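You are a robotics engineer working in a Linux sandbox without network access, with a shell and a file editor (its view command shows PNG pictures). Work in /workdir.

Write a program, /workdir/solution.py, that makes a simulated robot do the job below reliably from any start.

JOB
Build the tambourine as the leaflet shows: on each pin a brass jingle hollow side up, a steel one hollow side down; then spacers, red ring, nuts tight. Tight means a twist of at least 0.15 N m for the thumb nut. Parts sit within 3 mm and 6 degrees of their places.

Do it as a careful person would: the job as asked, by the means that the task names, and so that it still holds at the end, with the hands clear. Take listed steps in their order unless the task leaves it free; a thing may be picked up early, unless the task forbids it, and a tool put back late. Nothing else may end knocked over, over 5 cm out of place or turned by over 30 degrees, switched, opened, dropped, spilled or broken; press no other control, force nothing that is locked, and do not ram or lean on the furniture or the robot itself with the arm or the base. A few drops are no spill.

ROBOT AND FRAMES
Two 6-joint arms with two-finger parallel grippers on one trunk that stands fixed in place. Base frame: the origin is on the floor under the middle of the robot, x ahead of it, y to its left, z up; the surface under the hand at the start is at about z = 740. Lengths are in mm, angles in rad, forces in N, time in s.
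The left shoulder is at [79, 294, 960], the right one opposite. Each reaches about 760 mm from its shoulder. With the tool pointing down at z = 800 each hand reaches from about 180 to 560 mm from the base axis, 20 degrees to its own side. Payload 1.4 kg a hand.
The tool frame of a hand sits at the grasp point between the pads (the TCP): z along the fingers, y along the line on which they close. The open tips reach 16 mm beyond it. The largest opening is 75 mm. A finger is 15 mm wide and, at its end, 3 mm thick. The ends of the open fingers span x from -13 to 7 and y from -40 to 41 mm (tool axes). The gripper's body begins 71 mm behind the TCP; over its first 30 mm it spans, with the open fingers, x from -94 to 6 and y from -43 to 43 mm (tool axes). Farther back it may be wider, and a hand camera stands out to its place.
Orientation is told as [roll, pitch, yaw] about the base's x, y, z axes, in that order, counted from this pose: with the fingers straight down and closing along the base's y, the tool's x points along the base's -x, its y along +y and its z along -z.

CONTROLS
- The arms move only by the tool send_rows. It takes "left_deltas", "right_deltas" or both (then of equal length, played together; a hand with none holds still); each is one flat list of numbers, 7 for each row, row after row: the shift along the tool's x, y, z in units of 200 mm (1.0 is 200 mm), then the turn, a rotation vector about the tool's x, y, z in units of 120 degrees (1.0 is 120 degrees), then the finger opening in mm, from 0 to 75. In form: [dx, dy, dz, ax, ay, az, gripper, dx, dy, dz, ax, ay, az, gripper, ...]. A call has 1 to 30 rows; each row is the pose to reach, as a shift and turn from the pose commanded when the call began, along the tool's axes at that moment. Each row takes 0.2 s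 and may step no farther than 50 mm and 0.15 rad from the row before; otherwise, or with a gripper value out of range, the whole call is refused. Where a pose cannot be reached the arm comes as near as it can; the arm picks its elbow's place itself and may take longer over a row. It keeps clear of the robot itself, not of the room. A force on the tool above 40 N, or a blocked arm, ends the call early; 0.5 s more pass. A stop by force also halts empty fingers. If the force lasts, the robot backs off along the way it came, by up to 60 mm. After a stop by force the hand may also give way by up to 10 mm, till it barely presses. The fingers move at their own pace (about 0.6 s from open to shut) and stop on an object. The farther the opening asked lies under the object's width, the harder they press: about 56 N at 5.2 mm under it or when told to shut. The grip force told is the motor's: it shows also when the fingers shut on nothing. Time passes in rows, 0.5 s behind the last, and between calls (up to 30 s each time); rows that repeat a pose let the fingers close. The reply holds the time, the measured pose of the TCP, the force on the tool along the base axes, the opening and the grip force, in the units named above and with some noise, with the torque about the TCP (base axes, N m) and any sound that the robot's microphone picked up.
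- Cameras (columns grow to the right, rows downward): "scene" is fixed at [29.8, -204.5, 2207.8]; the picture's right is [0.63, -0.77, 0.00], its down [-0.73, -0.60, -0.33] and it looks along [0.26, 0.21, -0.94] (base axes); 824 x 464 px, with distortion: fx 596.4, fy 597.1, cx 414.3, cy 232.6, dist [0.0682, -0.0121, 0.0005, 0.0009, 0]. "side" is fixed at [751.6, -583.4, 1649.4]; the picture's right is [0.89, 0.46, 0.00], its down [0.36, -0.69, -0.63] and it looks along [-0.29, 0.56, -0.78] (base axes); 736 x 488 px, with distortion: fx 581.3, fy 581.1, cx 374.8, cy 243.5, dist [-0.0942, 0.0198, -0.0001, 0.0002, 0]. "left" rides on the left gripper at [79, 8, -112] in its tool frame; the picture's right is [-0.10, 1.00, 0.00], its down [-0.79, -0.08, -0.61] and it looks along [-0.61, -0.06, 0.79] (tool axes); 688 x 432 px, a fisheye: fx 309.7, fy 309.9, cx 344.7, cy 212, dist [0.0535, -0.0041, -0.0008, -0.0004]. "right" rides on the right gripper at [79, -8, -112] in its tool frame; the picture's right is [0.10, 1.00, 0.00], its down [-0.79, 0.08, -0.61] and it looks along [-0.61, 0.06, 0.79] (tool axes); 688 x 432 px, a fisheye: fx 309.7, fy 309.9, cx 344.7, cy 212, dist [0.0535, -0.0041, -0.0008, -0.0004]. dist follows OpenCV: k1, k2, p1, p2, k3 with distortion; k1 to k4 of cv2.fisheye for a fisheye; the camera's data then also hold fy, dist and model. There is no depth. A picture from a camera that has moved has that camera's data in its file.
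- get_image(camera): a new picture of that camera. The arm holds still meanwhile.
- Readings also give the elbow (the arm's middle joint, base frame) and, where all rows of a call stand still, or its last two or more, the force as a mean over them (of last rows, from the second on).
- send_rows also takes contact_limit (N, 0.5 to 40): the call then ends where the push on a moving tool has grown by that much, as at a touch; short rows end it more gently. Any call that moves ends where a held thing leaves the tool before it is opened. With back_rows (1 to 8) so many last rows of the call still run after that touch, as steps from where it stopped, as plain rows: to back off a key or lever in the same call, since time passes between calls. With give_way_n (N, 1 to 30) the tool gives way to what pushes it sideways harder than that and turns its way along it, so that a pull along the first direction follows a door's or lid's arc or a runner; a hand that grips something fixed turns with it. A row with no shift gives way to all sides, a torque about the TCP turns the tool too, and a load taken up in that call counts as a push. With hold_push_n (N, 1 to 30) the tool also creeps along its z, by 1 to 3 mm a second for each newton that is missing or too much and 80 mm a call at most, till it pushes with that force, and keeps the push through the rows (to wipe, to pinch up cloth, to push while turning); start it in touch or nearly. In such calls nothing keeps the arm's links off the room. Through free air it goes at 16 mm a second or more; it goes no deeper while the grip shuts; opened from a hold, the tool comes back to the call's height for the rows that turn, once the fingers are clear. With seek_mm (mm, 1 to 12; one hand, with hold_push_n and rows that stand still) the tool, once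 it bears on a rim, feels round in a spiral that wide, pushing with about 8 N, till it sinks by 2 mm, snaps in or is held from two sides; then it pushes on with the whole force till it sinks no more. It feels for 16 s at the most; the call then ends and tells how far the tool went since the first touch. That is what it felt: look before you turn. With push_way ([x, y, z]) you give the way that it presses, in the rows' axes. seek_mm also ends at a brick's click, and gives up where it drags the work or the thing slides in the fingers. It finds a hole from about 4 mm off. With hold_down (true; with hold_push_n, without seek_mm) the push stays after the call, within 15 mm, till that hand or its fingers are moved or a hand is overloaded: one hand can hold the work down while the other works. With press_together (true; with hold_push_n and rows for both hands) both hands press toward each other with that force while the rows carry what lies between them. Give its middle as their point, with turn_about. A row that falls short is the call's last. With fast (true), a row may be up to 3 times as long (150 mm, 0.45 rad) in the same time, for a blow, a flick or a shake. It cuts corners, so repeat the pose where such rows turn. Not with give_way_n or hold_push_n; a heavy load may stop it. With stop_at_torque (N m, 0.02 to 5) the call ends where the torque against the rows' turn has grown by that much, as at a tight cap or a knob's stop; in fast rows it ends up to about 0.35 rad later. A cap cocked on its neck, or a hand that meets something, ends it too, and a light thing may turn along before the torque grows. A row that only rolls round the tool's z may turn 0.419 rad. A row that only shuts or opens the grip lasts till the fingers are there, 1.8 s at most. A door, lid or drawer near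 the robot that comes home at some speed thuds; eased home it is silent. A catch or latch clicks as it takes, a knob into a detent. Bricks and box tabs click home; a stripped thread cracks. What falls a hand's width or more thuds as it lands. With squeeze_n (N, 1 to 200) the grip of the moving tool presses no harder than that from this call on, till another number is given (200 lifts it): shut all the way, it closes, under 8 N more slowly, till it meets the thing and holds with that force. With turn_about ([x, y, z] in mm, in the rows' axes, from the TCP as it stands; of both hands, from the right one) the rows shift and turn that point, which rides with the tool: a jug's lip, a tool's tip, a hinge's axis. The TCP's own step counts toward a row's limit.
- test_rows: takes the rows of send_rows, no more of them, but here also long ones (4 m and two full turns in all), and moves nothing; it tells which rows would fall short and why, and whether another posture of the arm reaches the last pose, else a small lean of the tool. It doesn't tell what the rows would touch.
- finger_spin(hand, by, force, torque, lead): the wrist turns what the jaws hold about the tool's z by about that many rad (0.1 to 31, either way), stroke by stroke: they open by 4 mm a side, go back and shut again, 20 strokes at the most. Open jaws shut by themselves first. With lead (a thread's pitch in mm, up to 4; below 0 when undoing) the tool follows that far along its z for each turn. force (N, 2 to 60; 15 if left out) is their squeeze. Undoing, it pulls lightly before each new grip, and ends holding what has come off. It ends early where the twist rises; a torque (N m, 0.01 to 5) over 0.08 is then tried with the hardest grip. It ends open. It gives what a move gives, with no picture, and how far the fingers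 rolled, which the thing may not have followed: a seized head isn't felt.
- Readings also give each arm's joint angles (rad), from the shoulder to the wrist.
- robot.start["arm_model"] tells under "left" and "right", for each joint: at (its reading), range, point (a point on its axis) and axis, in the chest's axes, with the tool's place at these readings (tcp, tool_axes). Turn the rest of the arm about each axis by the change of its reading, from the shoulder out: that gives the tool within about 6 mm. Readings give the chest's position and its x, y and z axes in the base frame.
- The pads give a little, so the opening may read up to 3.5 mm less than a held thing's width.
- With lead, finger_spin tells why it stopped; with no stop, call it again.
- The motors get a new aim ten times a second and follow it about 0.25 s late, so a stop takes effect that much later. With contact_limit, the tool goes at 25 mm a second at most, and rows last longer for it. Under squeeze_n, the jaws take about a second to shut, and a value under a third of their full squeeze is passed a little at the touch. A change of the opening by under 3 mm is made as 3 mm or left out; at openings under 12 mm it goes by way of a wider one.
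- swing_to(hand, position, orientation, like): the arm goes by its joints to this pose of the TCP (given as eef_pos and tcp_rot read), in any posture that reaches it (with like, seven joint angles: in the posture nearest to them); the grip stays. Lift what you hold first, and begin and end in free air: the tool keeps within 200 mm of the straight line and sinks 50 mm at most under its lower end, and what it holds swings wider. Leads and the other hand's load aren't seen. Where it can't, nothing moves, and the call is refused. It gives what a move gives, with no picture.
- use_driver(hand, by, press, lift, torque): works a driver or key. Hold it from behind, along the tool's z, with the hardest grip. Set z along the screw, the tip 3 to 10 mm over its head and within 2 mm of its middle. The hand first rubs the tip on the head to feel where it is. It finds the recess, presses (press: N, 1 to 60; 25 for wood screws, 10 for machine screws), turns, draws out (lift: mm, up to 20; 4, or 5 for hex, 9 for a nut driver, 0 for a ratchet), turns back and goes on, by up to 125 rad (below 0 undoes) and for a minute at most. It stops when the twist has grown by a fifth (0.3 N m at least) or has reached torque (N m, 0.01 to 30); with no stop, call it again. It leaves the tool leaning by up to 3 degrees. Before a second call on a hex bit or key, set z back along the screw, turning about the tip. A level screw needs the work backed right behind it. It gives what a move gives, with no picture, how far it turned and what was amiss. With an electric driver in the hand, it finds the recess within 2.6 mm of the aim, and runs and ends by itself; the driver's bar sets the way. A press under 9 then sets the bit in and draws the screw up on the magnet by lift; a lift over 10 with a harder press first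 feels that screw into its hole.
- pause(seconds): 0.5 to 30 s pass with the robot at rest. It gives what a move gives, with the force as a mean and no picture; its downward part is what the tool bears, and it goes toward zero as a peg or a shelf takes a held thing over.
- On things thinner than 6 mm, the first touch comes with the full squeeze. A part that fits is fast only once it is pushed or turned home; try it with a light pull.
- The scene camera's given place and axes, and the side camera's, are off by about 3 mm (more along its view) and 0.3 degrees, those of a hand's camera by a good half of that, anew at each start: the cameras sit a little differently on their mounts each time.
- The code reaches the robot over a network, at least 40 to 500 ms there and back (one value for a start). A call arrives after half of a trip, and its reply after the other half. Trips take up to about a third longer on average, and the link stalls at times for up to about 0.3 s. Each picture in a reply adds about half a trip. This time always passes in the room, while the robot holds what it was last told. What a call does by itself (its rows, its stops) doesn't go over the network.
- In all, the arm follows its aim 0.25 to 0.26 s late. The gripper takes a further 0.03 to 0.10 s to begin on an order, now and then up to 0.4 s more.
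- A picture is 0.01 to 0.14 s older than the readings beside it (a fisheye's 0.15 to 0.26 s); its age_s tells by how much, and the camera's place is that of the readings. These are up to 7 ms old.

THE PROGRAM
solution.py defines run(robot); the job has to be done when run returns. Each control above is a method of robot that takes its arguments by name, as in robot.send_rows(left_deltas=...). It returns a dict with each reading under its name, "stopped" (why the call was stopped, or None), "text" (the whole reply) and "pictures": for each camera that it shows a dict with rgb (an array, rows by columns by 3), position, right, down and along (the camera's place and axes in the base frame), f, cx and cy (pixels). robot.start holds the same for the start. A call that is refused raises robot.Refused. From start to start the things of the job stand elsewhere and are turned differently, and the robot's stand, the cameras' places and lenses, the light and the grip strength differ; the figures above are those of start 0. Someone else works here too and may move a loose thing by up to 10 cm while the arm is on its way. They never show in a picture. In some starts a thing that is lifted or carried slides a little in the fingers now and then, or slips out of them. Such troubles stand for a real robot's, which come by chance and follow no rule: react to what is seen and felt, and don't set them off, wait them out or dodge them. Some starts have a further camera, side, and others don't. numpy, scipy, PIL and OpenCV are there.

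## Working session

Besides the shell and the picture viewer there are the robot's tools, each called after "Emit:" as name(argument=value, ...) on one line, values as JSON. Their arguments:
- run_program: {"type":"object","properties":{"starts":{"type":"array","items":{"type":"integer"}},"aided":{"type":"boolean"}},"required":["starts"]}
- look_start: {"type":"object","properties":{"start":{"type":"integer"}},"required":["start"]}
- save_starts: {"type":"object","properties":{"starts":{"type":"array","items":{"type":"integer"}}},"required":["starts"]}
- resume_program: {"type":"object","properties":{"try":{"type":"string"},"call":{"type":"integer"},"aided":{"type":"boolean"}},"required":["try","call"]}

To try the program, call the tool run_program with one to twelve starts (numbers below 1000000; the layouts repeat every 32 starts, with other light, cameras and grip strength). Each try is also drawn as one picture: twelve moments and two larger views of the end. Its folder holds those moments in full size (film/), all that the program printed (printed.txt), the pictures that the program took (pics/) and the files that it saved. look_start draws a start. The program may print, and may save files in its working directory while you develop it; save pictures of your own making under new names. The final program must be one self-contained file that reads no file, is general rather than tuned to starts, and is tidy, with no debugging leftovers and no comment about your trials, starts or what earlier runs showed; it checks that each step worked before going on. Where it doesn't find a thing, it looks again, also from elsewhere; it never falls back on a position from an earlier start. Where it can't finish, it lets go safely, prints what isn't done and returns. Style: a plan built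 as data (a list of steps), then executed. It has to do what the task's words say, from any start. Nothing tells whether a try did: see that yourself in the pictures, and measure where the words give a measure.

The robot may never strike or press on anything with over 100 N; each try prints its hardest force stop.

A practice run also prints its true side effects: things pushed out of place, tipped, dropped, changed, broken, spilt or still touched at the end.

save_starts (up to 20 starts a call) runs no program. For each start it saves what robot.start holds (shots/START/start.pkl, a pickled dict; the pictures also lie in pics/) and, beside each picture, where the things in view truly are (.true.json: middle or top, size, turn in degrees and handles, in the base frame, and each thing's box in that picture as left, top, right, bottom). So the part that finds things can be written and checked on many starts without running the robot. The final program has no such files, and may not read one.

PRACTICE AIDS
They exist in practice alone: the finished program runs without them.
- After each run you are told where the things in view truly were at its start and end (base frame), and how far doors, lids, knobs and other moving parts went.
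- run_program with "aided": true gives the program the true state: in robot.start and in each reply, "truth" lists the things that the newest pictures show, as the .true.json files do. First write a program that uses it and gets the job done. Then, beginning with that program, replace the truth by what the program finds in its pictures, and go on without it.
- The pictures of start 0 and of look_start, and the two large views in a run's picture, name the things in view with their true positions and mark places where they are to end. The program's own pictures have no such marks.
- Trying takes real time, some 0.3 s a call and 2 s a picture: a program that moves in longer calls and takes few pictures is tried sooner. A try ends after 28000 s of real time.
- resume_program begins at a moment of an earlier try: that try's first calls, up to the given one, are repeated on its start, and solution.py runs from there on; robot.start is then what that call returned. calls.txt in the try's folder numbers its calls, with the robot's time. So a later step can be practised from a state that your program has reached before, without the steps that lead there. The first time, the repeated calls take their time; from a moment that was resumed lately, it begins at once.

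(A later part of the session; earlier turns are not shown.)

View /workdir/runs/050_start117/film.png

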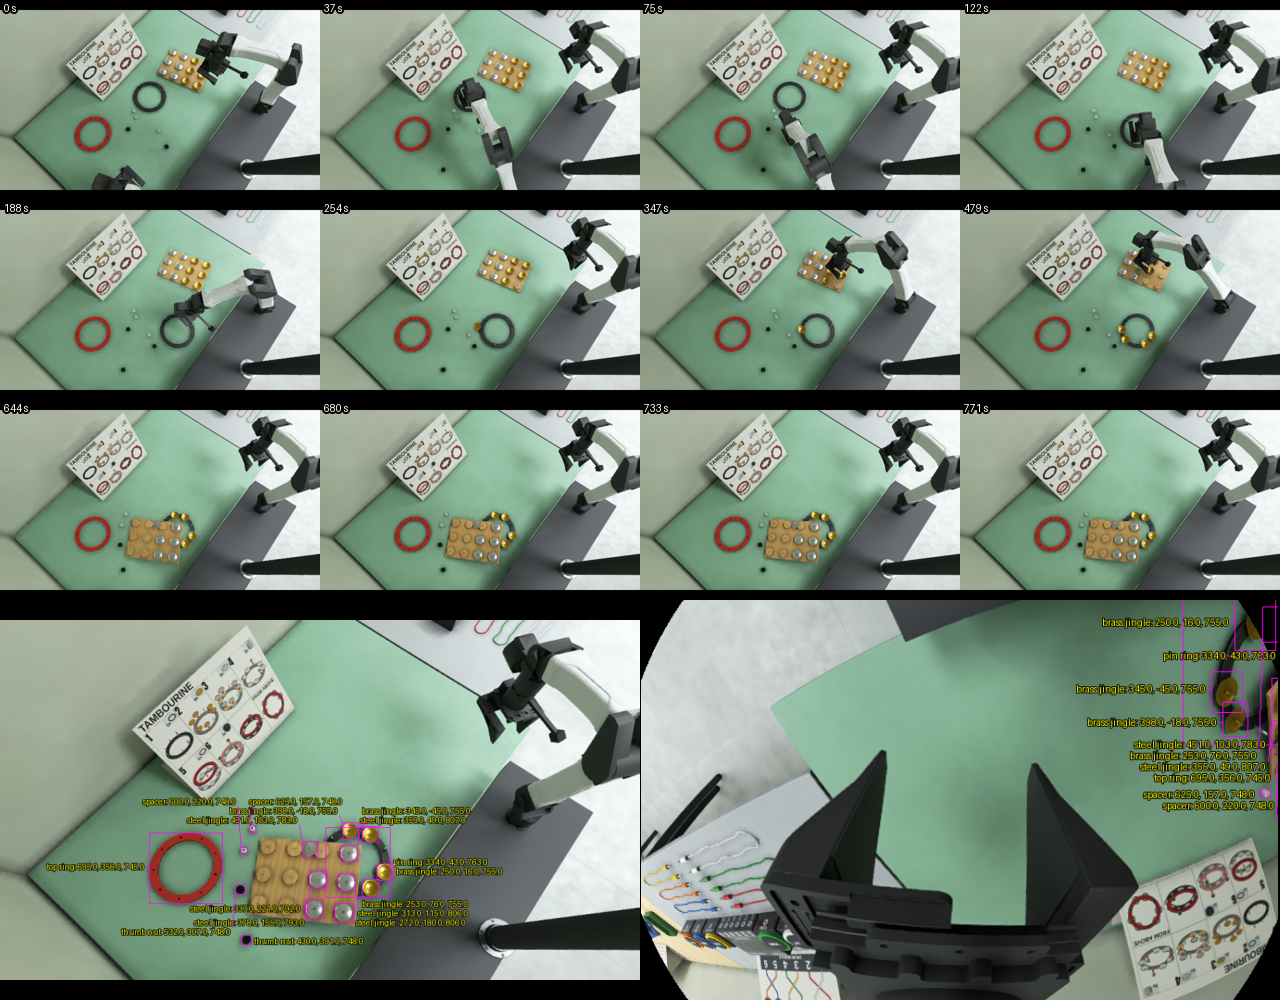

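```bash
cd /workdir; sed -n '255,320p' runs/050_start117/calls.txt | cut -c1-150; grep -n "left the tool\|stopped" runs/050_start117/calls.txt | head
```

```text
255 528.3 s get_image
256 530.1 s send_rows
257 531.3 s send_rows
258 536.2 s send_rows
259 539.9 s send_rows
260 540.0 s get_image
261 541.9 s send_rows
262 543.7 s send_rows
263 545.4 s send_rows
264 547.6 s send_rows
265 547.6 s get_image
266 548.7 s send_rows
267 550.2 s send_rows
268 551.6 s send_rows
269 553.2 s send_rows
270 553.2 s get_image
271 560.9 s send_rows
272 565.1 s send_rows
273 565.2 s get_image
274 568.9 s send_rows
275 568.9 s get_image
276 570.3 s send_rows
277 572.7 s send_rows
278 574.7 s send_rows
279 574.7 s get_image
280 581.2 s send_rows
281 582.4 s send_rows
282 588.0 s send_rows
283 594.9 s send_rows
284 598.7 s send_rows
285 598.7 s get_image
286 599.8 s send_rows
287 601.4 s send_rows
288 602.9 s send_rows
289 606.5 s send_rows
290 610.2 s send_rows
291 610.3 s get_image
292 611.4 s get_image
293 618.3 s send_rows
294 618.3 s get_image
295 623.2 s send_rows
296 623.2 s get_image
297 627.9 s send_rows
298 627.9 s get_image
299 634.4 s send_rows
300 639.2 s send_rows
301 639.2 s get_image
302 640.7 s send_rows
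303 643.9 s send_rows
304 644.0 s get_image
305 645.1 s get_image
306 651.9 s send_rows
307 652.0 s get_image
308 654.3 s send_rows
309 654.3 s get_image
310 656.6 s send_rows
311 656.7 s get_image
312 659.0 s send_rows
313 659.0 s get_image
314 660.6 s send_rows
315 663.4 s send_rows
316 663.4 s get_image
317 664.6 s get_image
318 670.9 s send_rows
319 671.0 s get_image
320 675.1 s send_rows
```

```bash
cd /workdir && md5sum solution.py /tmp/final_050.py && ls && wc -l src/* && cat src/60_job.py
```

```text
e9a497fcc102c90a5a631f837e8b8ea5  solution.py
e9a497fcc102c90a5a631f837e8b8ea5  /tmp/final_050.py
__pycache__
build.sh
dev
final.sh
pics
runs
shots
solution.py
src
start0
   121 src/10_geometry.py
    38 src/15_parts.py
   108 src/20_view.py
    86 src/25_spot.py
   332 src/30_fit.py
   126 src/35_fallen.py
   389 src/40_arm.py
   306 src/50_bench.py
   675 src/60_job.py
   269 src/70_rings.py
   141 src/80_nuts.py
   108 src/90_plan.py
  2699 total


# ------------------------------------------------------------------------------- handling small parts

TIPS = np.array([[7.0, 0.0, 16.0], [-5.0, 0.0, 16.0]])  # the corners of the fingertips
PAD = np.array([-1.0, 0.0, 10.0])  # about where the fingers hold things
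LEANS = np.arange(0, 0.99, 0.06)
LEAST_LEAN, MOST_LEAN = -0.6, 0.84  # between these the hand stays well clear of the mat that its fingertips touch
THREADING_LEAN = {"brass jingle": 0.61, "steel jingle": 0.61, "spacer": 0.31, "nut": 0.01}  # the most that will do
TURNS, CROSSWISE = np.arange(-1.8, 1.81, 0.2), np.array([-1.6, -1.4, -1.2, 1.2, 1.4, 1.6])
FAR, FARTHEST = 660.0, 745.0  # between these distances from the shoulder a part takes the arm's whole length
FLAT = 0.69  # a part counts as lying flat while its axis rises so steeply
WIDE = 9, 7, 5, 3, 2, 2
PECKS = ((0, 0), (0, 0), (-2.2, 0), (2.2, 0), (-1.1, 1.9), (1.1, -1.9), (1.1, 1.9), (-1.1, -1.9), (0, 0), (-4.2, 0),
         (4.2, 0))
# How a small part lies: its pose, how far below its origin the fingertips are to reach, whether they meet the
# ground there, and whether it is still where it was kept.
Lying = namedtuple("Lying", "kind pose depth grounded kept")


def standing(kind, place):
    """A part as it is kept: a jingle on its board, anything else on the mat."""
    depth = PARTS[kind].stored
    return Lying(kind, Pose(at_height(place, TABLE + BOARD * ("jingle" in kind) + depth)), depth, True, True)


def moved(lying, origin):
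    return lying._replace(pose=Pose(origin, lying.pose.R))


def stray_block(lying):
    return lying.kind in BODIES and not lying.kept


def low_tip(R):
    """The lower corner of the fingertips."""
    return TIPS[(TIPS @ R[2]).argmin()]


def grip_point(up, depth):
    """The middle of the line on which the fingers meet a wall, their tips so deep below it; up: in the tool's axes."""
    x = np.linspace(-9, 7, 33)
    z = ((TIPS @ up).min() + depth - up[0] * x) / up[2]
    on = z < TIPS[0, 2]
    return np.array([x[on].mean(), 0, z[on].mean()])


def upright(pose):
    return pose.R[2, 2] > FLAT


def footing(pose):
    """The axes in which a grip on a part is planned: its own, turned up, or upright ones if it lies on its side."""
    axis = pose.R[:, 2]
    return tilted(np.sign(axis[2]) * axis) if abs(axis[2]) > FLAT else np.eye(3)


def hand_at(lying, R):
    """The tool's place for taking a part."""
    return lying.pose.t - R @ grip_point(footing(lying.pose)[:, 2] @ R, lying.depth)


def at_stretch(arm, lying):
    """How to take a part at the very end of the arm's reach, and the attitude for it.

    The hand leans till its camera meets the mat. For the last millimetres it also rolls the camera aside.
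    """
    distance, heading = gap(lying.pose.t, arm.shoulder), bearing(lying.pose.t - arm.shoulder)
    if distance > (708 if lying.kind == "nut" else 716):
        return lying._replace(depth=1), attitude(heading, 1.03) @ turn(0.65 * np.sign(arm.mount[0][1]) * UP)
    lean = np.clip(0.86 + (distance - 693) / 195, 0.8, 0.99)
    return lying._replace(depth=max(lying.depth - max(0, 145 * (lean - 0.945)), 1)), attitude(heading, lean)


def way_down(kind, axis):
    """For a part held with this axis (in the tool's axes): the lean that puts it down most nearly upright, the
    quarter turns that it then lacks, and the angle through which it has to settle by itself.
    """
    if abs(axis[1]) > 0.7:
        return 0.0, 0, 0.0
    for quarters in (0, 1, -1, 2):
        lean = wrap(np.arctan2(-axis[0], -axis[2]) - quarters * np.pi / 2, np.pi if kind == "spacer" else 2 * np.pi)
        if LEAST_LEAN - 0.3 < lean < MOST_LEAN + 0.3:
            break
    allowed = np.clip(lean, LEAST_LEAN, MOST_LEAN)
    return allowed, quarters, abs(lean - allowed)


def jaws_for(kind):
    return 2 * PARTS[kind].radius + 20


def lean_of(R):
    return np.arccos(np.clip(abs(R[2, 2]), 0, 1))


def carried(frame, pose):
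    """The base frame's pose of what has this pose in the frame (position, axes)."""
    return Pose(frame[0] + frame[1] @ pose.t, frame[1] @ pose.R, pose.share, pose.count)


def within(frame, pose):
    """A pose told in the frame (position, axes)."""
    return carried((-frame[1].T @ frame[0], frame[1].T), pose)


def in_sight(view, point):
    """Whether the picture shows a point and what is close round it."""
    return sample(view.free, view.pixels(point + 8 * np.vstack([np.eye(3), -np.eye(3)]))[None]).mean() > 0.8


def see_lying(view, lying, slack, trust):
    """The pose of a part that lies about so, give or take the slack; trust: in the height that its size suggests."""
    kind, (origin, axes) = lying.kind, (lying.pose.t, lying.pose.R)
    if stray_block(lying) and not lying.grounded:  # against the tambourine its outline tells nothing more
        return Pose(origin, axes, 0.6)
    distance, best = norm(origin - view.p), Pose(origin, axes)
    sight, spread = (origin - view.p) / distance, [0.01 if lying.grounded else 0.04] * 2 + [0.05] + [slack] * 3
    for deeper in (0, 1.5, -1.5):
        trial = see_part(view, kind, Pose(origin + deeper * slack * sight, axes), spread, WIDE)
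        if trial.share > best.share + 0.05 and abs((trial.t - origin) @ sight) < 5 + slack:
            best = trial
        if best.share > 0.85:
            break
    if best.share < 0.75 and kind == "nut" and lean_of(axes) < 0.1 and sight[2] < -0.45:
        face = fit(view, lambda eye: wall_outline(eye, NUT.radius, None, NUT.half, 1.1), nut_edge, Pose(origin),
                   [0.01, 0.01, 0.01, slack, slack, 0.5], (14, *WIDE))  # its wall may merge with its shadow
        best = max(best, face, key=lambda pose: pose.share)
    if best.share < 0.6 and kind in BODIES:
        share, place = silhouette_match(view, kind, lying.pose)
        if abs(axes[2, 2]) < FLAT:
            best = Pose(place, axes, min(share, 0.6))
        else:
            start = Pose(view.p + (place - view.p) * distance / norm(place - view.p), axes)
            best = max(best, see_part(view, kind, start, spread, WIDE), key=lambda pose: pose.share)
    if best.share < 0.6 and not lying.kept and abs(axes[2, 2]) > FLAT:
        eye = eye_marks(view, lying.pose, *EYES[kind], reach=7.0)
        if eye:
            best = adjust(view, *join(*eye), lying.pose, lying.pose, np.array([1e-4] * 3 + [7, 7, 0.01]), 3.0)[0]
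            best.share = 0.6
    say("   lying", round(best.share, 2), best.count, best.t - origin)  # DEV
    best.t = on_sight_line(view, best.t, origin[2] + trust * (best.t[2] - origin[2]))
    return best


def see_in_hand(view, kind, held, midline_known):
    """The pose in the tool's frame of a part that was held so; it may have slid or turned between the fingers.

    One picture tells little of the part's distance, so it is free to shift one way only: across the line
    of sight, or down where it has slid.
    """
    down, view, steel = -view.tool[1][2], view.told_in(view.tool), kind == "steel jingle"
    trust = 0.9 if steel else 0.4  # in the hole rather than the outline: steel mirrors what is near
    aside = 0.002 if steel and midline_known else 0.4

    def seen_from(start, way, spread, tilting):
        frame = np.zeros(3), turn([0, -np.arctan2(way[2], way[0]), 0])
        seen, start = view.told_in(frame), within(frame, start)
        pose = see_part(seen, kind, start, [tilting, tilting, 0.02, spread, aside, 0.05], (4, 3, 2, 2))
        eye = eye_marks(seen, pose, *EYES[kind])
        if eye:
            spread = np.array([1e-4, 1e-4, 1e-4, 3, 7 * aside, 0.01])
            centred = adjust(seen, *join(*eye), pose, pose, spread, 3.0)[0]
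            if norm(centred.t - pose.t) < 2 * trust:
                pose.t, pose.share = pose.t + trust * (centred.t - pose.t), pose.share + 0.4
        return carried(frame, pose)

    across = np.cross([0, 1, 0], held.t - view.p)
    best = first = seen_from(held, across, 0.7, 0.002 if steel else 0.02)
    if first.share < 0.7:
        for slide, tilt in itertools.product((0, 2.5, -2.5, 5, -5, 8), (0, -0.15, 0.15, -0.35, 0.35)):
            trial = seen_from(Pose(held.t + slide * down, turn([0, tilt, 0]) @ held.R), down, 1.5, 0.04)
            trial.share -= 0.3 * abs(tilt)
            best = trial if trial.share > max(best.share, first.share + 0.25) else best
    return best


class Handwork(Bench):
    """Taking, putting down and threading jingles, spacers and nuts."""

    def __init__(self, robot):
        super().__init__(robot)
        # How much farther from the camera than was reckoned the parts in each hand have been.
        self.depth_errors = {(arm.side, kind): [0.0] for arm in self.arms for kind in PARTS}
        self.depth_error = 0.0
        self.second_try = False  # whether a step that goes wrong may go on with what the hand holds

    def grasp_attitude(self, arm, lying, lean, opening, turns=TURNS):
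        """The cost of the best attitude with this lean for taking or putting down a part, and that attitude.

        A stray spacer or nut may lie hard by the tambourine; where nothing else fits, it is pinched by its ends.
        """
        origin, stray = lying.pose.t, stray_block(lying)
        around = self.obstacles(origin, None if stray else origin, origin[2] - lying.depth)
        sight_line = np.linspace(arm.mount[0], PAD, 14)[:-3]
        gripper = np.vstack([gripper_points(2 * PARTS[lying.kind].radius, opening), sight_line])
        facing, options = bearing(origin - arm.shoulder), [(np.inf, 9, None)]
        for turned in turns:
            R = footing(lying.pose) @ attitude(facing + turned, lean)
            p, axis = hand_at(lying, R), lying.pose.R[:, 2] @ R
            askew = abs(axis[1]) > 0.15
            q = arm.at_ease(p, R, 0.12) if not askew or (stray and abs(axis[1]) > 0.7) else None
            if q is None or q[2] < 1.0 - abs(lean):  # a stretched elbow lands badly; leaning spares it
                continue
            crowding = arm.crowding(q, opening, [] if stray else around)
            fouling = max(arm.fouling(q, gripper, around), 0) if stray else 0
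            if crowding < (12 if lying.kept else 25) and fouling < 9:
                _, quarters, settling = way_down(lying.kind, axis)
                awkward = 110 - 30 * abs(axis[1]) if askew else 30 * abs(axis[1]) + 50 * (abs(quarters) + settling)
                options.append((crowding + 5 * fouling ** 2 + abs(turned) + arm.shuns(p, R) + awkward, turned, R))
        return min(options)[::2]

    def post_attitude(self, arm, kind, index, lean, worst=8.0):
        """The best attitude with this lean for putting a part on a post, or None."""
        part = PARTS[kind]
        origin = self.ring.post(index, part.tip - part.mouth)
        rim = self.ring.t + BOLT_CIRCLE * ray(np.arange(36) * np.pi / 18) + BLACK_HEIGHT * UP
        worth = np.exp(-norm(rim - origin, axis=1) / 120)
        around = self.obstacles(origin, origin, origin[2] - part.stored - part.sink - 3)
        facing, options = bearing(origin - arm.shoulder), []
        for turned in np.arange(-1.8, 1.81, 0.15):
            R = attitude(facing + turned, lean)
            p = origin - R @ grip_point(R[2], part.stored)
            q = arm.at_ease(p - 7 * UP, R, 1.6 / worst)
            if q is not None:
                roll = norm(np.linalg.pinv(arm.rates(q, PAD)[:, FINE])[2, :2])
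                cost = (arm.crowding(q, 2 * part.radius + 10, around) + 60 * roll
                        - 0.5 * worth @ arm.would_see(rim, p + 20 * UP, R) - 3 * turned * (kind == "nut"))
                options += [(cost + 0.5 * arm.shuns(p, R), turned, R)] if roll < 0.05 and cost < worst else []
        return min(options)[2] if options else None

    def easiest_grasp(self, arm, lying, index=None):
        """The cost of the easiest attitude for taking a part, and that attitude; with an index, for that post."""
        best = np.inf, None
        if index is None:
            leans = LEANS if upright(lying.pose) else [*LEANS[::2], LEAST_LEAN + 0.1, LEAST_LEAN]
        else:
            leans = LEANS[LEANS < THREADING_LEAN[lying.kind]] if upright(lying.pose) else []
        for lean in leans:
            if 25 * abs(lean) < best[0]:
                cost, R = self.grasp_attitude(arm, lying, lean, jaws_for(lying.kind))
                if cost + 25 * abs(lean) < best[0] and (
                        index is None or self.post_attitude(arm, lying.kind, index, lean) is not None):
                    best = cost + 25 * abs(lean), R
        return best

    def close_in(self, arm, lying, index):
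        """Look at a kept part from just above it. Gives how it lies, and the attitude for taking it."""
        kind = lying.kind
        for _ in range(4):
            place, R = lying.pose.t, self.easiest_grasp(arm, lying, index)[1]
            if R is None and index is None and FAR < gap(place, arm.shoulder) < FARTHEST:
                lying, R = at_stretch(arm, lying)
            if R is None:
                self.mirages[kind].append(place)
                raise Trouble(f"the {kind} at {np.round(place)} is out of reach")
            if not lying.kept:
                return lying, R
            arm.follow(arm.route(arm.upward(arm.reach(arm.within_reach(hand_at(lying, R), R), R), 35)[-1]), grip=75)
            view = arm.look()
            starts = [place] + [spotted for spotted, _ in spot(view, kind, place, 24.0, 0.15)[:1]]
            seen = max((see_lying(view, standing(kind, start), 7.0, 0.5) for start in starts),
                       key=lambda pose: pose.share)
            t = truth_of(view, kind, place)  # DEV
            say("  fetch", arm.side, kind, np.round(place[:2]), "lean", round(lean_of(R), 2), round(seen.share, 2), seen.count, seen.t - place, t and seen.t - t["centre"])  # DEV
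            self.forget(kind, place)
            if seen.share > 0.45:
                self.loose[kind].append(at_height(seen.t, TABLE))
                return moved(lying, seen.t), R
            self.mirages[kind].append(place)
            self.note(view, place, 130.0, [kind])
            near = [known for known in self.loose[kind] if gap(known, place) < (24 if "jingle" in kind else 130)]
            if not near:
                break
            lying = standing(kind, min(near, key=lambda known: gap(known, place)))
        raise Trouble(f"the {kind} is not where it was seen")

    def blanked(self, view):
        """The picture without the tambourine, which would be taken for a part of the spacer or nut beside it."""
        view.cover_ring(self.ring, RED_TOP if self.capped else BLACK_HEIGHT)
< truncated lines 308-455 >
... for aside, lean, share in itertools.product((0, 50), leans, (1, 0.6, 0.3)):
                R = attitude(facing + share * turned, lean)
                p = at_height(place, TABLE + height) - R @ PAD + [aside * (place[0] < 260), 0, 0]
                q = arm.at_ease(p, R, 0.1, 8)
                if q is not None and arm.crowding(q, 75, self.obstacles(place)) < 5:
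                    arm.approach(p, R, grip=75)
                    views.append(arm.look())
                    record(peek=low, place=place, call=CALLS[0], p=views[-1].p, R=views[-1].R, tool=views[-1].tool, opening=75, truth=views[-1].truth)  # DEV
                    break
        return views

    def accounted(self, kind):
        """The places of the parts of a kind that are where they were kept or where they belong."""
        return self.loose[kind] + [self.ring.post(index, 0) for index in range(9) if kind in self.fitted[index]]

    def block_on_ring(self, kind, place, views):
        """How a stray spacer or nut lies that these pictures show on top of the tambourine near a place, or None."""
        radius, (top, colour) = PARTS[kind].radius, (RED_TOP, "dark") if self.capped else (BLACK_HEIGHT, "white")
        taken = [(self.ring.post(index, 0), PARTS[kinds[-1]].radius) for index, kinds in enumerate(self.fitted)
                 if kinds and PARTS[kinds[-1]].seat > top]

        def share(point):
            if gap(point, place) > 60 or any(gap(point, post) < size + radius - 2 for post, size in taken):
                return 0.0
            shares = np.nan_to_num([coverage(view, colour, Pose(point), 3, radius) for view in views])
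            return (np.median(shares) + shares.mean()) / 2

        points = (BOLT_CIRCLE + np.arange(-9, 10, 2))[:, None, None] * ray(np.arange(270) * np.pi / 135)
        origin = max(self.ring.place(points.reshape(-1, 3) + (top + radius) * UP), key=share)
        say("  on ring", round(share(origin), 2), np.round(origin))  # DEV
        if share(origin) < 0.65:
            return None
        if kind == "nut":
            pose = Pose(origin, tilted(ray(bearing(origin - self.ring.t) + np.pi / 2)), 1.0)
        else:  # the black ring's sheen is white too, but lacks the outline
            pose = in_all(views, kind, Pose(origin), [0.01, 0.01, 0.01, 3, 3, 0.5], WIDE)
        say("  on ring", round(pose.share, 2), pose.t)  # DEV
        return Lying(kind, pose, radius - 4, False, False) if pose.share > 0.7 else None

    def inspect_block(self, kind, place, views):
        """How a spacer or a nut lies that these pictures show on the mat near a place, or None."""
        views = [self.blanked(view) for view in views]
        places = [spotted for view in views for spotted, _ in spot(view, kind, place, 50.0, 0.1)[:1]]
        if not places:
            return None
        pose = fallen_block(views, kind, np.median(places, axis=0))
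        if kind == "nut" and abs(pose.R[2, 2]) > 0.5:
            place = at_height(pose.t, TABLE)  # which way up it is shows only from low down
            lower = [self.blanked(view) for view in self.peeks(self.nearest_arm(place), place, low=True)]
            pose = fallen_block([view for view in lower if in_sight(view, pose.t)] or views, kind, place)
        if pose.share < 0.2 or abs(gap(pose.t, self.ring.t) - BOLT_CIRCLE) < 14:
            return None
        lying = Lying(kind, pose, pose.t[2] - TABLE, True, False)
        seen = max((see_lying(view, lying, 5.0, 0.3) for view in views), key=lambda seen: seen.share)
        say("  inspected", round(seen.share, 2), pose.t, pose.R[:, 2] * 100)  # DEV
        return moved(lying, seen.t) if seen.share > (0.7 if upright(pose) else 0.5) else None

    def inspect(self, kind, place):
        """How a part lies that may have fallen near a place, or None if there is none."""
        views, part = self.peeks(self.nearest_arm(place), place), PARTS[kind]
        if views and kind in BODIES:
            return self.block_on_ring(kind, place, views) or self.inspect_block(kind, place, views)
        pose = fallen_jingle(views, kind, place, self.accounted(kind)) if views else None
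        say("  inspected", pose and (round(pose.share, 2), pose.t, pose.R[:, 2] * 100), views and truth_of(views[0], kind, place))  # DEV
        if pose is None:
            return None
        depth = part.fallen if upright(pose) else JINGLE_HEIGHT - part.fallen
        if lean_of(pose.R) < 0.1 and pose.t[2] < TABLE + depth + 6.5:
            flat = Pose(at_height(pose.t, TABLE + depth), tilted(np.sign(pose.R[2, 2]) * UP))
            return Lying(kind, flat, depth, True, False)
        pose.t[2] = max(pose.t[2] - 3 * (kind == "steel jingle"), TABLE + depth + part.radius * lean_of(pose.R) / 2)
        return Lying(kind, pose, min(pose.t[2] - TABLE, 9), False, False)

    def fallen_part(self, kind, index):
        """Search for a part that has fallen on its way to a post. Gives how it lies, or None."""
        self.overview()
        if kind in BODIES:
            self.views = [self.blanked(view) for view in (*self.views, self.look_down(self.left, self.ring.t))]
        alike = {"spacer": ["spacer", "steel jingle"]}.get(kind, [kind])
        known = [(place, PARTS[other].radius + 6) for other in alike for place in self.accounted(other)]
        places = spot_fallen(self.views, kind, known + [(place, 25) for place in self.mirages[kind]])
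        say("  fallen", [(np.round(place[:2]).tolist(), round(float(score), 2)) for place, score in places[:4]])  # DEV
        places.sort(key=lambda one: gap(one[0], self.lost_at) / 600 - one[1])
        post = self.ring.post(index, 0)
        for place in [place for place, _ in places[:3]] + [self.lost_at] + [post] * (gap(post, self.lost_at) > 30):
            lying = self.inspect(kind, place)
            if lying:
                return lying
            self.mirages[kind].append(place)
        return None

    def ring_past(self, arm, view):
        """The tambourine's pose from a picture in which the held part hides some of it, or None."""
        part, held = PARTS[arm.held[0]], carried(view.tool, arm.held[1])
        view.cover_disc(held, part.radius + 1, -part.half - 1, part.half + 2)
        return self.see_ring(view)

    def measure(self, arm, index):
        """From one picture: the held part's mouth (tool frame), the post's tip, and the line of sight."""
        view = arm.look()
        kind, held = arm.held[0], see_in_hand(view, *arm.held, arm.midlines)
        say("    held", round(held.share, 2), held.count, held.t, turn_of(view.tool[1] @ held.R)[:2] * 57.3)  # DEV
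        if held.share < 0.35:
            raise Trouble(f"the {kind} does not show between the fingers")
        arm.held = kind, held
        arm.midlines += [held.t[1]] * bool(kind != "steel jingle" and held.share > 0.8)
        seen, ring = carried(view.tool, held), self.ring_past(arm, view) or self.lose_ring()
        mouth = seen.place(PARTS[kind].mouth * UP)
        sight = (mouth - view.p) / norm(mouth - view.p)
        a, b = truth_of(view, kind, mouth), truth_of(view, "pin ring", mouth)  # DEV
        record(arm=arm.side, kind=kind, index=index, call=CALLS[0], p=view.p, R=view.R, tool=view.tool, opening=arm.opening, seen=seen, ring=ring, fitted=[list(f) for f in self.fitted], a=a, b=b, capped=self.capped)  # DEV
        if a and b and gap(a["centre"], mouth) < 20:  # DEV
            e = (seen.t - ring.post(index, 0)) - (np.array(a["centre"]) - at_height(b["centre"], 740) - (self.ring.post(index, 0) - self.ring.t))  # DEV
            h = ray(bearing(sight))  # DEV
            say("    TRUTH", kind, np.array([e @ h, e @ np.cross(UP, h), e[2]]), round(np.degrees(np.arccos(-sight[2]))))  # DEV
        p, R = view.tool
        return R.T @ (mouth + self.depth_error * sight - p), ring.post(index, PARTS[kind].tip), sight

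    def hover(self, arm, index):
        """Hold the part level over a post, so that the wrist alone can line it up. Gives what measure does."""
        kind, held = arm.held
        part = PARTS[kind]
        attitudes = (self.post_attitude(arm, kind, index, max(lean_of(held.R) + more, 0), worst)
                     for worst in (8, 14) for more in (0, -0.04, 0.04, -0.08, 0.08))
        R = next((R for R in attitudes if R is not None), None)
        if R is None:
            raise Trouble(f"post {index} is out of reach")
        self.make_room_for(arm)
        mouth, tip = held.place(part.mouth * UP), self.ring.post(index, part.tip)
        for _ in range(4):
            touch = arm.reach(tip - R @ mouth, R)
            arm.approach(*arm.pose(arm.arc(touch, 22, mouth)), drop=15)
            mouth, tip, sight = self.measure(arm, index)
            axis = R @ arm.held[1].R[:, 2]
            say("   hover", (arm.swing_onto(mouth, tip) - arm.q)[FINE] * 1000, arm.point(mouth) - tip)  # DEV
            if axis[2] < np.cos(0.09):
                R = turn(np.cross(axis, UP)) @ R
            elif (np.abs(arm.swing_onto(mouth, tip) - arm.q)[4:] < [0.04, 0.18]).all():
                break
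        return mouth, tip, sight

    def thread(self, arm, index):
        """Bring the held part's hole over the tip of a post and down onto it, feeling about if it bears on it."""
        kind, part, sunk = arm.held[0], PARTS[arm.held[0]], False
        mouth, tip, sight = self.hover(arm, index)
        for forth, across in PECKS:
            ahead, aside = ray(bearing(sight)), ray(bearing(sight) + np.pi / 2)
            arm.line_up(mouth, tip + forth * ahead + across * aside)
            for push in (9, 13):
                arm.dip(mouth, tip[2] - push)
                e = arm.point(mouth) - tip  # DEV
                say("   dip", push, np.array([e @ ahead, e @ aside, e[2]]), arm.force)  # DEV
                if arm.adrift or not 1.5 < tip[2] - arm.point(mouth)[2] < part.sink + 0.8:
                    break
            view = arm.look()
            expected = carried(view.tool, arm.held[1])
            seen = see_part(view, kind, expected, [0.02, 0.02, 0.01, 0.7, 0.7, 0.7], (3, 2, 2))
            offset = arm.point(mouth) - tip
            say("   contact", np.array([offset @ ahead, offset @ aside, offset[2]]), round(seen.share, 2), seen.count, seen.t - expected.t, "depth %.1f" % self.depth_error)  # DEV
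            if kind == "nut" and offset[2] < -7.5:
                self.lose_ring()
            if offset[2] < -part.sink and norm(offset[:2]) < 7:
                if sunk or (seen.share > 0.25 and norm(seen.t - expected.t) < 1.8):
                    self.depth_errors[arm.side, kind].append(self.depth_error)
                    return
                sunk = True
            elif arm.adrift:
                arm.shunned += [arm.pose()] * 3
                mouth, tip, sight = self.hover(arm, index)
                continue
            elif -part.sink < offset[2] < 7:
                self.depth_error += 0.9 * offset[2]
            arm.dip(mouth, tip[2] + 14, relax=True)
            before = arm.held[1].t
            mouth, tip, sight = self.measure(arm, index)
            sunk &= norm(arm.held[1].t - before) < 1.5
            if arm.pose()[1][2] @ arm.held[1].R[:, 2] < np.cos(0.14):
                mouth, tip, sight = self.hover(arm, index)
        raise Trouble(f"the {kind} does not go onto post {index}")

    def shows_on(self, view, kind, index):
        """Whether a picture from a hand shows the part on the post."""
        seat = Pose((self.see_ring(view) or self.ring).post(index, NUT_STARTED if kind == "nut" else PARTS[kind].seat))
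        seen = see_part(view, kind, seat, [0.05, 0.05, 0.01, 3, 3, 1.5], WIDE)
        t = truth_of(view, kind, seat.t)  # DEV
        say("  seated", kind, index, round(seen.share, 2), seen.count, seen.t - seat.t, "brass %.2f" % coverage(view, "brass", seat, 8, 19), t and (t["centre"], t["tilt"], t["foot_top_z"]))  # DEV
        if kind == "steel jingle":
            return coverage(view, "brass", seat, 8, 19) < 0.06
        if kind == "spacer":
            return seen.share > 0.62 and gap(seen.t, seat.t) < 4
        return seen.share > 0.4 and norm(seen.t - seat.t) < 6

    def fell_into_place(self, kind, index):
        """Whether a part that has gone astray is on its post after all."""
        if not self.astray[kind] or any(arm.held for arm in self.arms):
            return False
        post = self.ring.post(index, 0)
        views = self.peeks(self.nearest_arm(post), post)
        return 2 * sum(self.shows_on(view, kind, index) for view in views) > len(views)

    def next_part(self, arm, kind):
        """How the kept part of a kind lies that is nearest to an arm."""
        place = self.find(arm, kind)
        if not self.doubts(kind, place) or gap(place, self.nearest_arm(place).shoulder) > FAR:
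            return standing(kind, place)
        self.forget(kind, place)
        lying = self.inspect(kind, place)
        if lying is None:
            self.mirages[kind].append(place)
            raise Trouble(f"no {kind} is to be found")
        return lying

    def take_for(self, kind, index):
        """Pick up a part for a post, a fallen one first. One that lies wrongly or awkwardly is laid better first."""
        arms = (self.right, self.left) if "jingle" in kind else (self.left,)
        lying = self.fallen_part(kind, index) if self.astray[kind] else None
        for _ in range(6):
            parts = [lying or self.next_part(arm, kind) for arm in arms]
            costs = [self.easiest_grasp(arm, one, index)[0] + 4 * (arm is self.left) for arm, one in zip(arms, parts)]
            if min(costs) < np.inf:
                arm = arms[np.argmin(costs)]
                self.fetch(arm, parts[np.argmin(costs)], index)
                return arm
            arm = min(self.arms, key=lambda arm: (self.easiest_grasp(arm, parts[0])[0],
                                                  gap(arm.shoulder, parts[0].pose.t)))
            self.fetch(arm, parts[0])
            lying = self.put_down(arm, [self.ring.t], parts[0].kept) or self.inspect(kind, self.lost_at)
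            if lying is None:
                raise Trouble(f"the {kind} does not show where it was put down")
        raise Trouble(f"no {kind} can be taken so that it goes on post {index}")

    def note_fitted(self, kind, index):
        self.fitted[index].append(kind)
        self.astray[kind] -= 1

    def slip_on(self, kind, index):
        """Put a jingle or a spacer on a post."""
        if not self.fell_into_place(kind, index):
            arm = self.right if self.right.held else self.left if self.left.held else self.take_for(kind, index)
            self.thread(arm, index)
            if kind == "spacer":
                p, R = arm.pose()
                arm.move(p - 12 * UP, R, 4, settle=1)
            self.let_go(arm)
            arm.rise(10, settle=3)
            if not self.shows_on(arm.look(), kind, index):
                raise Trouble(f"the {kind} is not on post {index}")
        self.note_fitted(kind, index)
```

```bash
cd /workdir && cat dev/pp.py; ls -d tries/* 2>/dev/null | tail -15; ls
```

```text
exec(open('/workdir/dev/lib.py').read())
# pp.py run time... : montage of the pictures taken nearest to these clock times
run=sys.argv[1]; C=[(int(l.split()[0]),float(l.split()[1])) for l in open(f'/workdir/runs/{run}/calls.txt') if 'get_image' in l]
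ims=[]
for t in sys.argv[2:]:
    c=min(C,key=lambda c:abs(c[1]-float(t))); f=picpath(run,c[0]); print(c,f); ims.append(cv2.resize(gam(cv2.imread(f)),(688,432)))
if len(ims)%2: ims.append(0*ims[0])
cv2.imwrite('/tmp/a.png',np.vstack([np.hstack(ims[k:k+2]) for k in range(0,len(ims),2)]))
__pycache__
build.sh
dev
final.sh
pics
runs
shots
solution.py
src
start0
```

```bash
cd /workdir && sed -n 300,460p src/60_job.py
```

```text
            seen = see_lying(self.look_for(arm, lying), lying, 4.0, 0.3 if lying.grounded else 0.6)
            if seen.share < 0.35:
                self.mirages[lying.kind].append(lying.pose.t)
                raise Trouble(f"the {lying.kind} does not show between the fingers")
            lying = lying._replace(pose=Pose(seen.t, lying.pose.R if lying.grounded else tilted(seen.R[:, 2])))
            goal = arm.within_reach(hand_at(lying, R), R)
            landing = arm.pose(arm.arc(arm.q, goal[2] - arm.pose()[0][2]))[0]
            say("  around", landing - goal)  # DEV
            if gap(landing, goal) < 1.2 * slack:
                return lying
        raise Trouble(f"the fingers do not come to rest round the {lying.kind}")

    def touch_down(self, arm, lying):
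        """Lower the fingertips to the ground, which tells how high the part lies. Gives its pose in the hand."""
        tip, ground = low_tip(arm.pose()[1]), lying.pose.t[2] - lying.depth
        arm.set_grip(2 * PARTS[lying.kind].radius + 6, 2)
        give = max(1.0, gap(lying.pose.t, arm.shoulder) / 480) ** 2  # the farther out, the softer the arm
        for beyond in (8, 14) if lying.grounded else (1,):
            arm.dip(tip, ground - give * beyond, relax=True, step=2.5 * give)
            if arm.point(tip)[2] > ground - give * (beyond - 3.5):
                break
        higher = arm.point(tip)[2] - ground
        say("  touch %.1f" % higher, arm.force)  # DEV
        if higher > 6:
            raise Trouble(f"the fingers are held up beside the {lying.kind}")
        view = self.look_for(arm, lying)
        if not lying.grounded:
            return within(view.tool, see_lying(view, lying, 3.0, 0.6))
        felt = moved(lying, lying.pose.t + higher * UP)
        seen = see_lying(view, felt, 3.0, 1.0)
        arm.rises += [seen.t[2] - felt.pose.t[2]] * bool(seen.share > 0.75 and lean_of(view.tool[1]) < 0.7)
        seen.t = on_sight_line(view, seen.t, felt.pose.t[2] + 0.8 * sum(arm.rises) / (len(arm.rises) + 0.5))
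        return within(view.tool, seen)

    def fetch(self, arm, lying, index=None):
        """Pick up a part; with an index, in such a way that it can go on that post."""
        kind = lying.kind
        self.make_room_for(arm)
        lying, R = self.close_in(arm, lying, index)
        lying = self.straddle(arm, lying, R)
        held = self.touch_down(arm, lying)
        arm.set_grip(0, squeeze_n=40)
        say("  closed", arm.opening, held.t)  # DEV
        askew = abs(held.R[1, 2]) > 0.3  # such a pinch may take the part by any of its widths
        if arm.opening < 6 or (abs(arm.opening - 2 * PARTS[kind].radius + 1) > 3 and not askew):
            arm.set_grip(jaws_for(kind))
            raise Trouble(f"the fingers missed the {kind}")
        arm.held = kind, Pose([held.t[0], np.median(arm.midlines or [0]), held.t[2]], held.R)
        self.depth_error, self.second_try = np.mean(self.depth_errors[arm.side, kind]), index is not None
        known = lying.kept or (kind in BODIES and any(gap(place, lying.pose.t) < 22 for place in self.loose[kind]))
        if known:
            self.forget(kind, lying.pose.t)
            self.bosses += [at_height(lying.pose.t, TABLE)] * ("jingle" in kind)
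        self.astray[kind] = max(self.astray[kind] + known, 1)
        arm.rise(16, 6)

    def let_go(self, arm, by=12.0):
        """Open the fingers a little and draw the hand away upward."""
        arm.shift(np.zeros(6), hold=0)
        arm.set_grip(arm.opening + by, 4)
        arm.held = None
        arm.rise(30, 10)

    def free_places(self, arm, keep_off, lean):
        """Bare places where the hand may put down its part so that it is easy to take again, the best first."""
        taker, (points, room) = arm if "jingle" in arm.held[0] else self.left, self.room()

        def beyond(centre, reach):
            return norm(points[..., :2] - centre[:2], axis=2) - reach

        faults = [55 - room, 300 - points[..., 0], np.abs(points[..., 1]) - 520, beyond(taker.shoulder, 440) / 4,
                  beyond(arm.shoulder, 440 + 240 * max(lean, 0))] + [-beyond(centre, 165) for centre in keep_off]
        cost = beyond(arm.pose()[0], 0) + 20 * np.clip(faults, 0, None).sum(0)
        for _ in range(25):
            place = at_height(points[np.unravel_index(cost.argmin(), cost.shape)], TABLE)
            cost[norm(points[..., :2] - place[:2], axis=2) < 45] = np.inf
            yield place

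    def put_down(self, arm, keep_off, as_kept=False):
        """Put the small part that the hand holds on the mat, as nearly upright as can be.

        Gives how it lies, or None if that has to be looked at. as_kept: it has never been any other way up.
        """
        kind, held = arm.held
        part, (lean, quarters, _) = PARTS[kind], way_down(kind, held.R[:, 2])
        up = attitude(0, lean)[2]
        rise = up @ held.R[:, 2]
        depth = max(part.radius * np.sqrt(1 - min(rise ** 2, 1)) + max(part.fallen * rise, -part.half * rise),
                    ((held.t - TIPS) @ up).max())
        for place in self.free_places(arm, keep_off, lean):
            R = self.grasp_attitude(arm, Lying(kind, Pose(place + depth * UP), depth, True, True), lean,
                                    2 * part.radius + 12, CROSSWISE if quarters else TURNS)[1]
            if R is not None:
                break
        else:
            raise Trouble(f"there is no place to put the {kind} down")
        say("  put", kind, place, "lean %.2f" % lean, quarters, "depth %.1f" % depth, "heading %.2f" % (bearing(-R[:, 0]) - bearing(place - arm.shoulder)))  # DEV
        self.make_room_for(arm)
        arm.approach(place + (depth + 5) * UP - R @ held.t, R)
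        arm.dip(held.t, TABLE + depth - 4, step=2.5)
        if "jingle" in kind and abs(quarters) == 1:
            self.topple(arm, quarters * ray(bearing(R[:, 0])))
        self.lost_at = place = at_height(arm.point(held.t), TABLE)
        self.let_go(arm)
        if "jingle" in kind or (kind == "nut" and not as_kept) or abs(rise) < 0.97 or quarters:
            return None
        self.astray[kind] -= 1
        self.loose[kind].append(place)
        return standing(kind, place)

    @staticmethod
    def topple(arm, way):
        """Lay a jingle that stands on its edge over this way; it pivots between the fingers."""
        (p, R), radius, path = arm.pose(), PARTS[arm.held[0]].radius, [arm.q]
        arm.set_grip(0, 2, squeeze_n=15)
        for angle in np.linspace(0.1, 1.15, 12):
            path += arm.line(p + radius * (np.sin(angle) * way + (np.cos(angle) - 1) * UP), R, 9, path[-1])
        arm.follow(path, settle=0, press=4)

    def nearest_arm(self, place):
        return min(self.arms, key=lambda arm: gap(arm.shoulder, place))

    def peeks(self, arm, place, low=False):
        """Pictures of a place from close by and from different sides, from above or from low down."""
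        self.make_room_for(arm)
        facing, views = bearing(place - arm.shoulder), []
        leans, height = (LEANS[12:15], 38) if low else (LEANS, 62 + 12 * self.capped)
        for turned in (1.4, 0, -1.4) if low else (0.8, 0, -0.8):
            for aside, lean, share in itertools.product((0, 50), leans, (1, 0.6, 0.3)):
                R = attitude(facing + share * turned, lean)
                p = at_height(place, TABLE + height) - R @ PAD + [aside * (place[0] < 260), 0, 0]
                q = arm.at_ease(p, R, 0.1, 8)
                if q is not None and arm.crowding(q, 75, self.obstacles(place)) < 5:
                    arm.approach(p, R, grip=75)
                    views.append(arm.look())
                    record(peek=low, place=place, call=CALLS[0], p=views[-1].p, R=views[-1].R, tool=views[-1].tool, opening=75, truth=views[-1].truth)  # DEV
                    break
        return views

    def accounted(self, kind):
        """The places of the parts of a kind that are where they were kept or where they belong."""
        return self.loose[kind] + [self.ring.post(index, 0) for index in range(9) if kind in self.fitted[index]]

    def block_on_ring(self, kind, place, views):
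        """How a stray spacer or nut lies that these pictures show on top of the tambourine near a place, or None."""
        radius, (top, colour) = PARTS[kind].radius, (RED_TOP, "dark") if self.capped else (BLACK_HEIGHT, "white")
        taken = [(self.ring.post(index, 0), PARTS[kinds[-1]].radius) for index, kinds in enumerate(self.fitted)
                 if kinds and PARTS[kinds[-1]].seat > top]

        def share(point):
            if gap(point, place) > 60 or any(gap(point, post) < size + radius - 2 for post, size in taken):
                return 0.0
            shares = np.nan_to_num([coverage(view, colour, Pose(point), 3, radius) for view in views])
            return (np.median(shares) + shares.mean()) / 2

        points = (BOLT_CIRCLE + np.arange(-9, 10, 2))[:, None, None] * ray(np.arange(270) * np.pi / 135)
        origin = max(self.ring.place(points.reshape(-1, 3) + (top + radius) * UP), key=share)
        say("  on ring", round(share(origin), 2), np.round(origin))  # DEV
        if share(origin) < 0.65:
            return None
        if kind == "nut":
```

```bash
cd /workdir && sed -n 262,305p runs/050_start117/calls.txt | cut -c1-330; cat runs/050_start117/printed.txt | head -30; python dev/pp.py 050_start117 565 569 575 599
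```

```text
262 543.7 s send_rows
263 545.4 s send_rows
264 547.6 s send_rows
265 547.6 s get_image
266 548.7 s send_rows
267 550.2 s send_rows
268 551.6 s send_rows
269 553.2 s send_rows
270 553.2 s get_image
271 560.9 s send_rows
272 565.1 s send_rows
273 565.2 s get_image
274 568.9 s send_rows
275 568.9 s get_image
276 570.3 s send_rows
277 572.7 s send_rows
278 574.7 s send_rows
279 574.7 s get_image
280 581.2 s send_rows
281 582.4 s send_rows
282 588.0 s send_rows
283 594.9 s send_rows
284 598.7 s send_rows
285 598.7 s get_image
286 599.8 s send_rows
287 601.4 s send_rows
288 602.9 s send_rows
289 606.5 s send_rows
290 610.2 s send_rows
291 610.3 s get_image
292 611.4 s get_image
293 618.3 s send_rows
294 618.3 s get_image
295 623.2 s send_rows
296 623.2 s get_image
297 627.9 s send_rows
298 627.9 s get_image
299 634.4 s send_rows
300 639.2 s send_rows
301 639.2 s get_image
302 640.7 s send_rows
303 643.9 s send_rows
304 644.0 s get_image
305 645.1 s get_image
put a brass jingle on pin 1: the right hand stopped: stopped in row 13 (right hand): the held thing left the tool; the commanded pose is now the measured one
put a steel jingle on pin 1: the right hand is held up on its way to [410. 101. 799.]
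put a steel jingle on pin 1: the steel jingle does not show between the fingers
put a steel jingle on pin 2: the steel jingle is not where it was seen
put a steel jingle on pin 2: the steel jingle is not where it was seen
put a steel jingle on pin 2: the left hand is held up on its way to [351. 210. 774.]
put a steel jingle on pin 2: the steel jingle is not where it was seen
put a steel jingle on pin 2: the steel jingle is not where it was seen
put a steel jingle on pin 2: the steel jingle is not where it was seen
put a steel jingle on pin 2: the steel jingle is not where it was seen
put a steel jingle on pin 2: the steel jingle at [168.  59. 759.] is out of reach
not done: put a steel jingle on pin 2; put a steel jingle on pin 4; put a steel jingle on pin 5; put a steel jingle on pin 7; put a steel jingle on pin 8; put a spacer on stud 0; put a spacer on stud 3; put a spacer on stud 6; put the red ring on; seat the red ring on the spacers; screw a nut tight on stud 0; screw a nut tight on stud 3; screw a nut tight on stud 6; try the nut on stud 0 again; try the nut on stud 3 again; try the nut on stud 6 again; draw the hands back
(273, 565.2) /workdir/runs/050_start117/pics/315_right.png
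(275, 568.9) /workdir/runs/050_start117/pics/317_right.png
(279, 574.7) /workdir/runs/050_start117/pics/321_right.png
(285, 598.7) /workdir/runs/050_start117/pics/328_right.png
```

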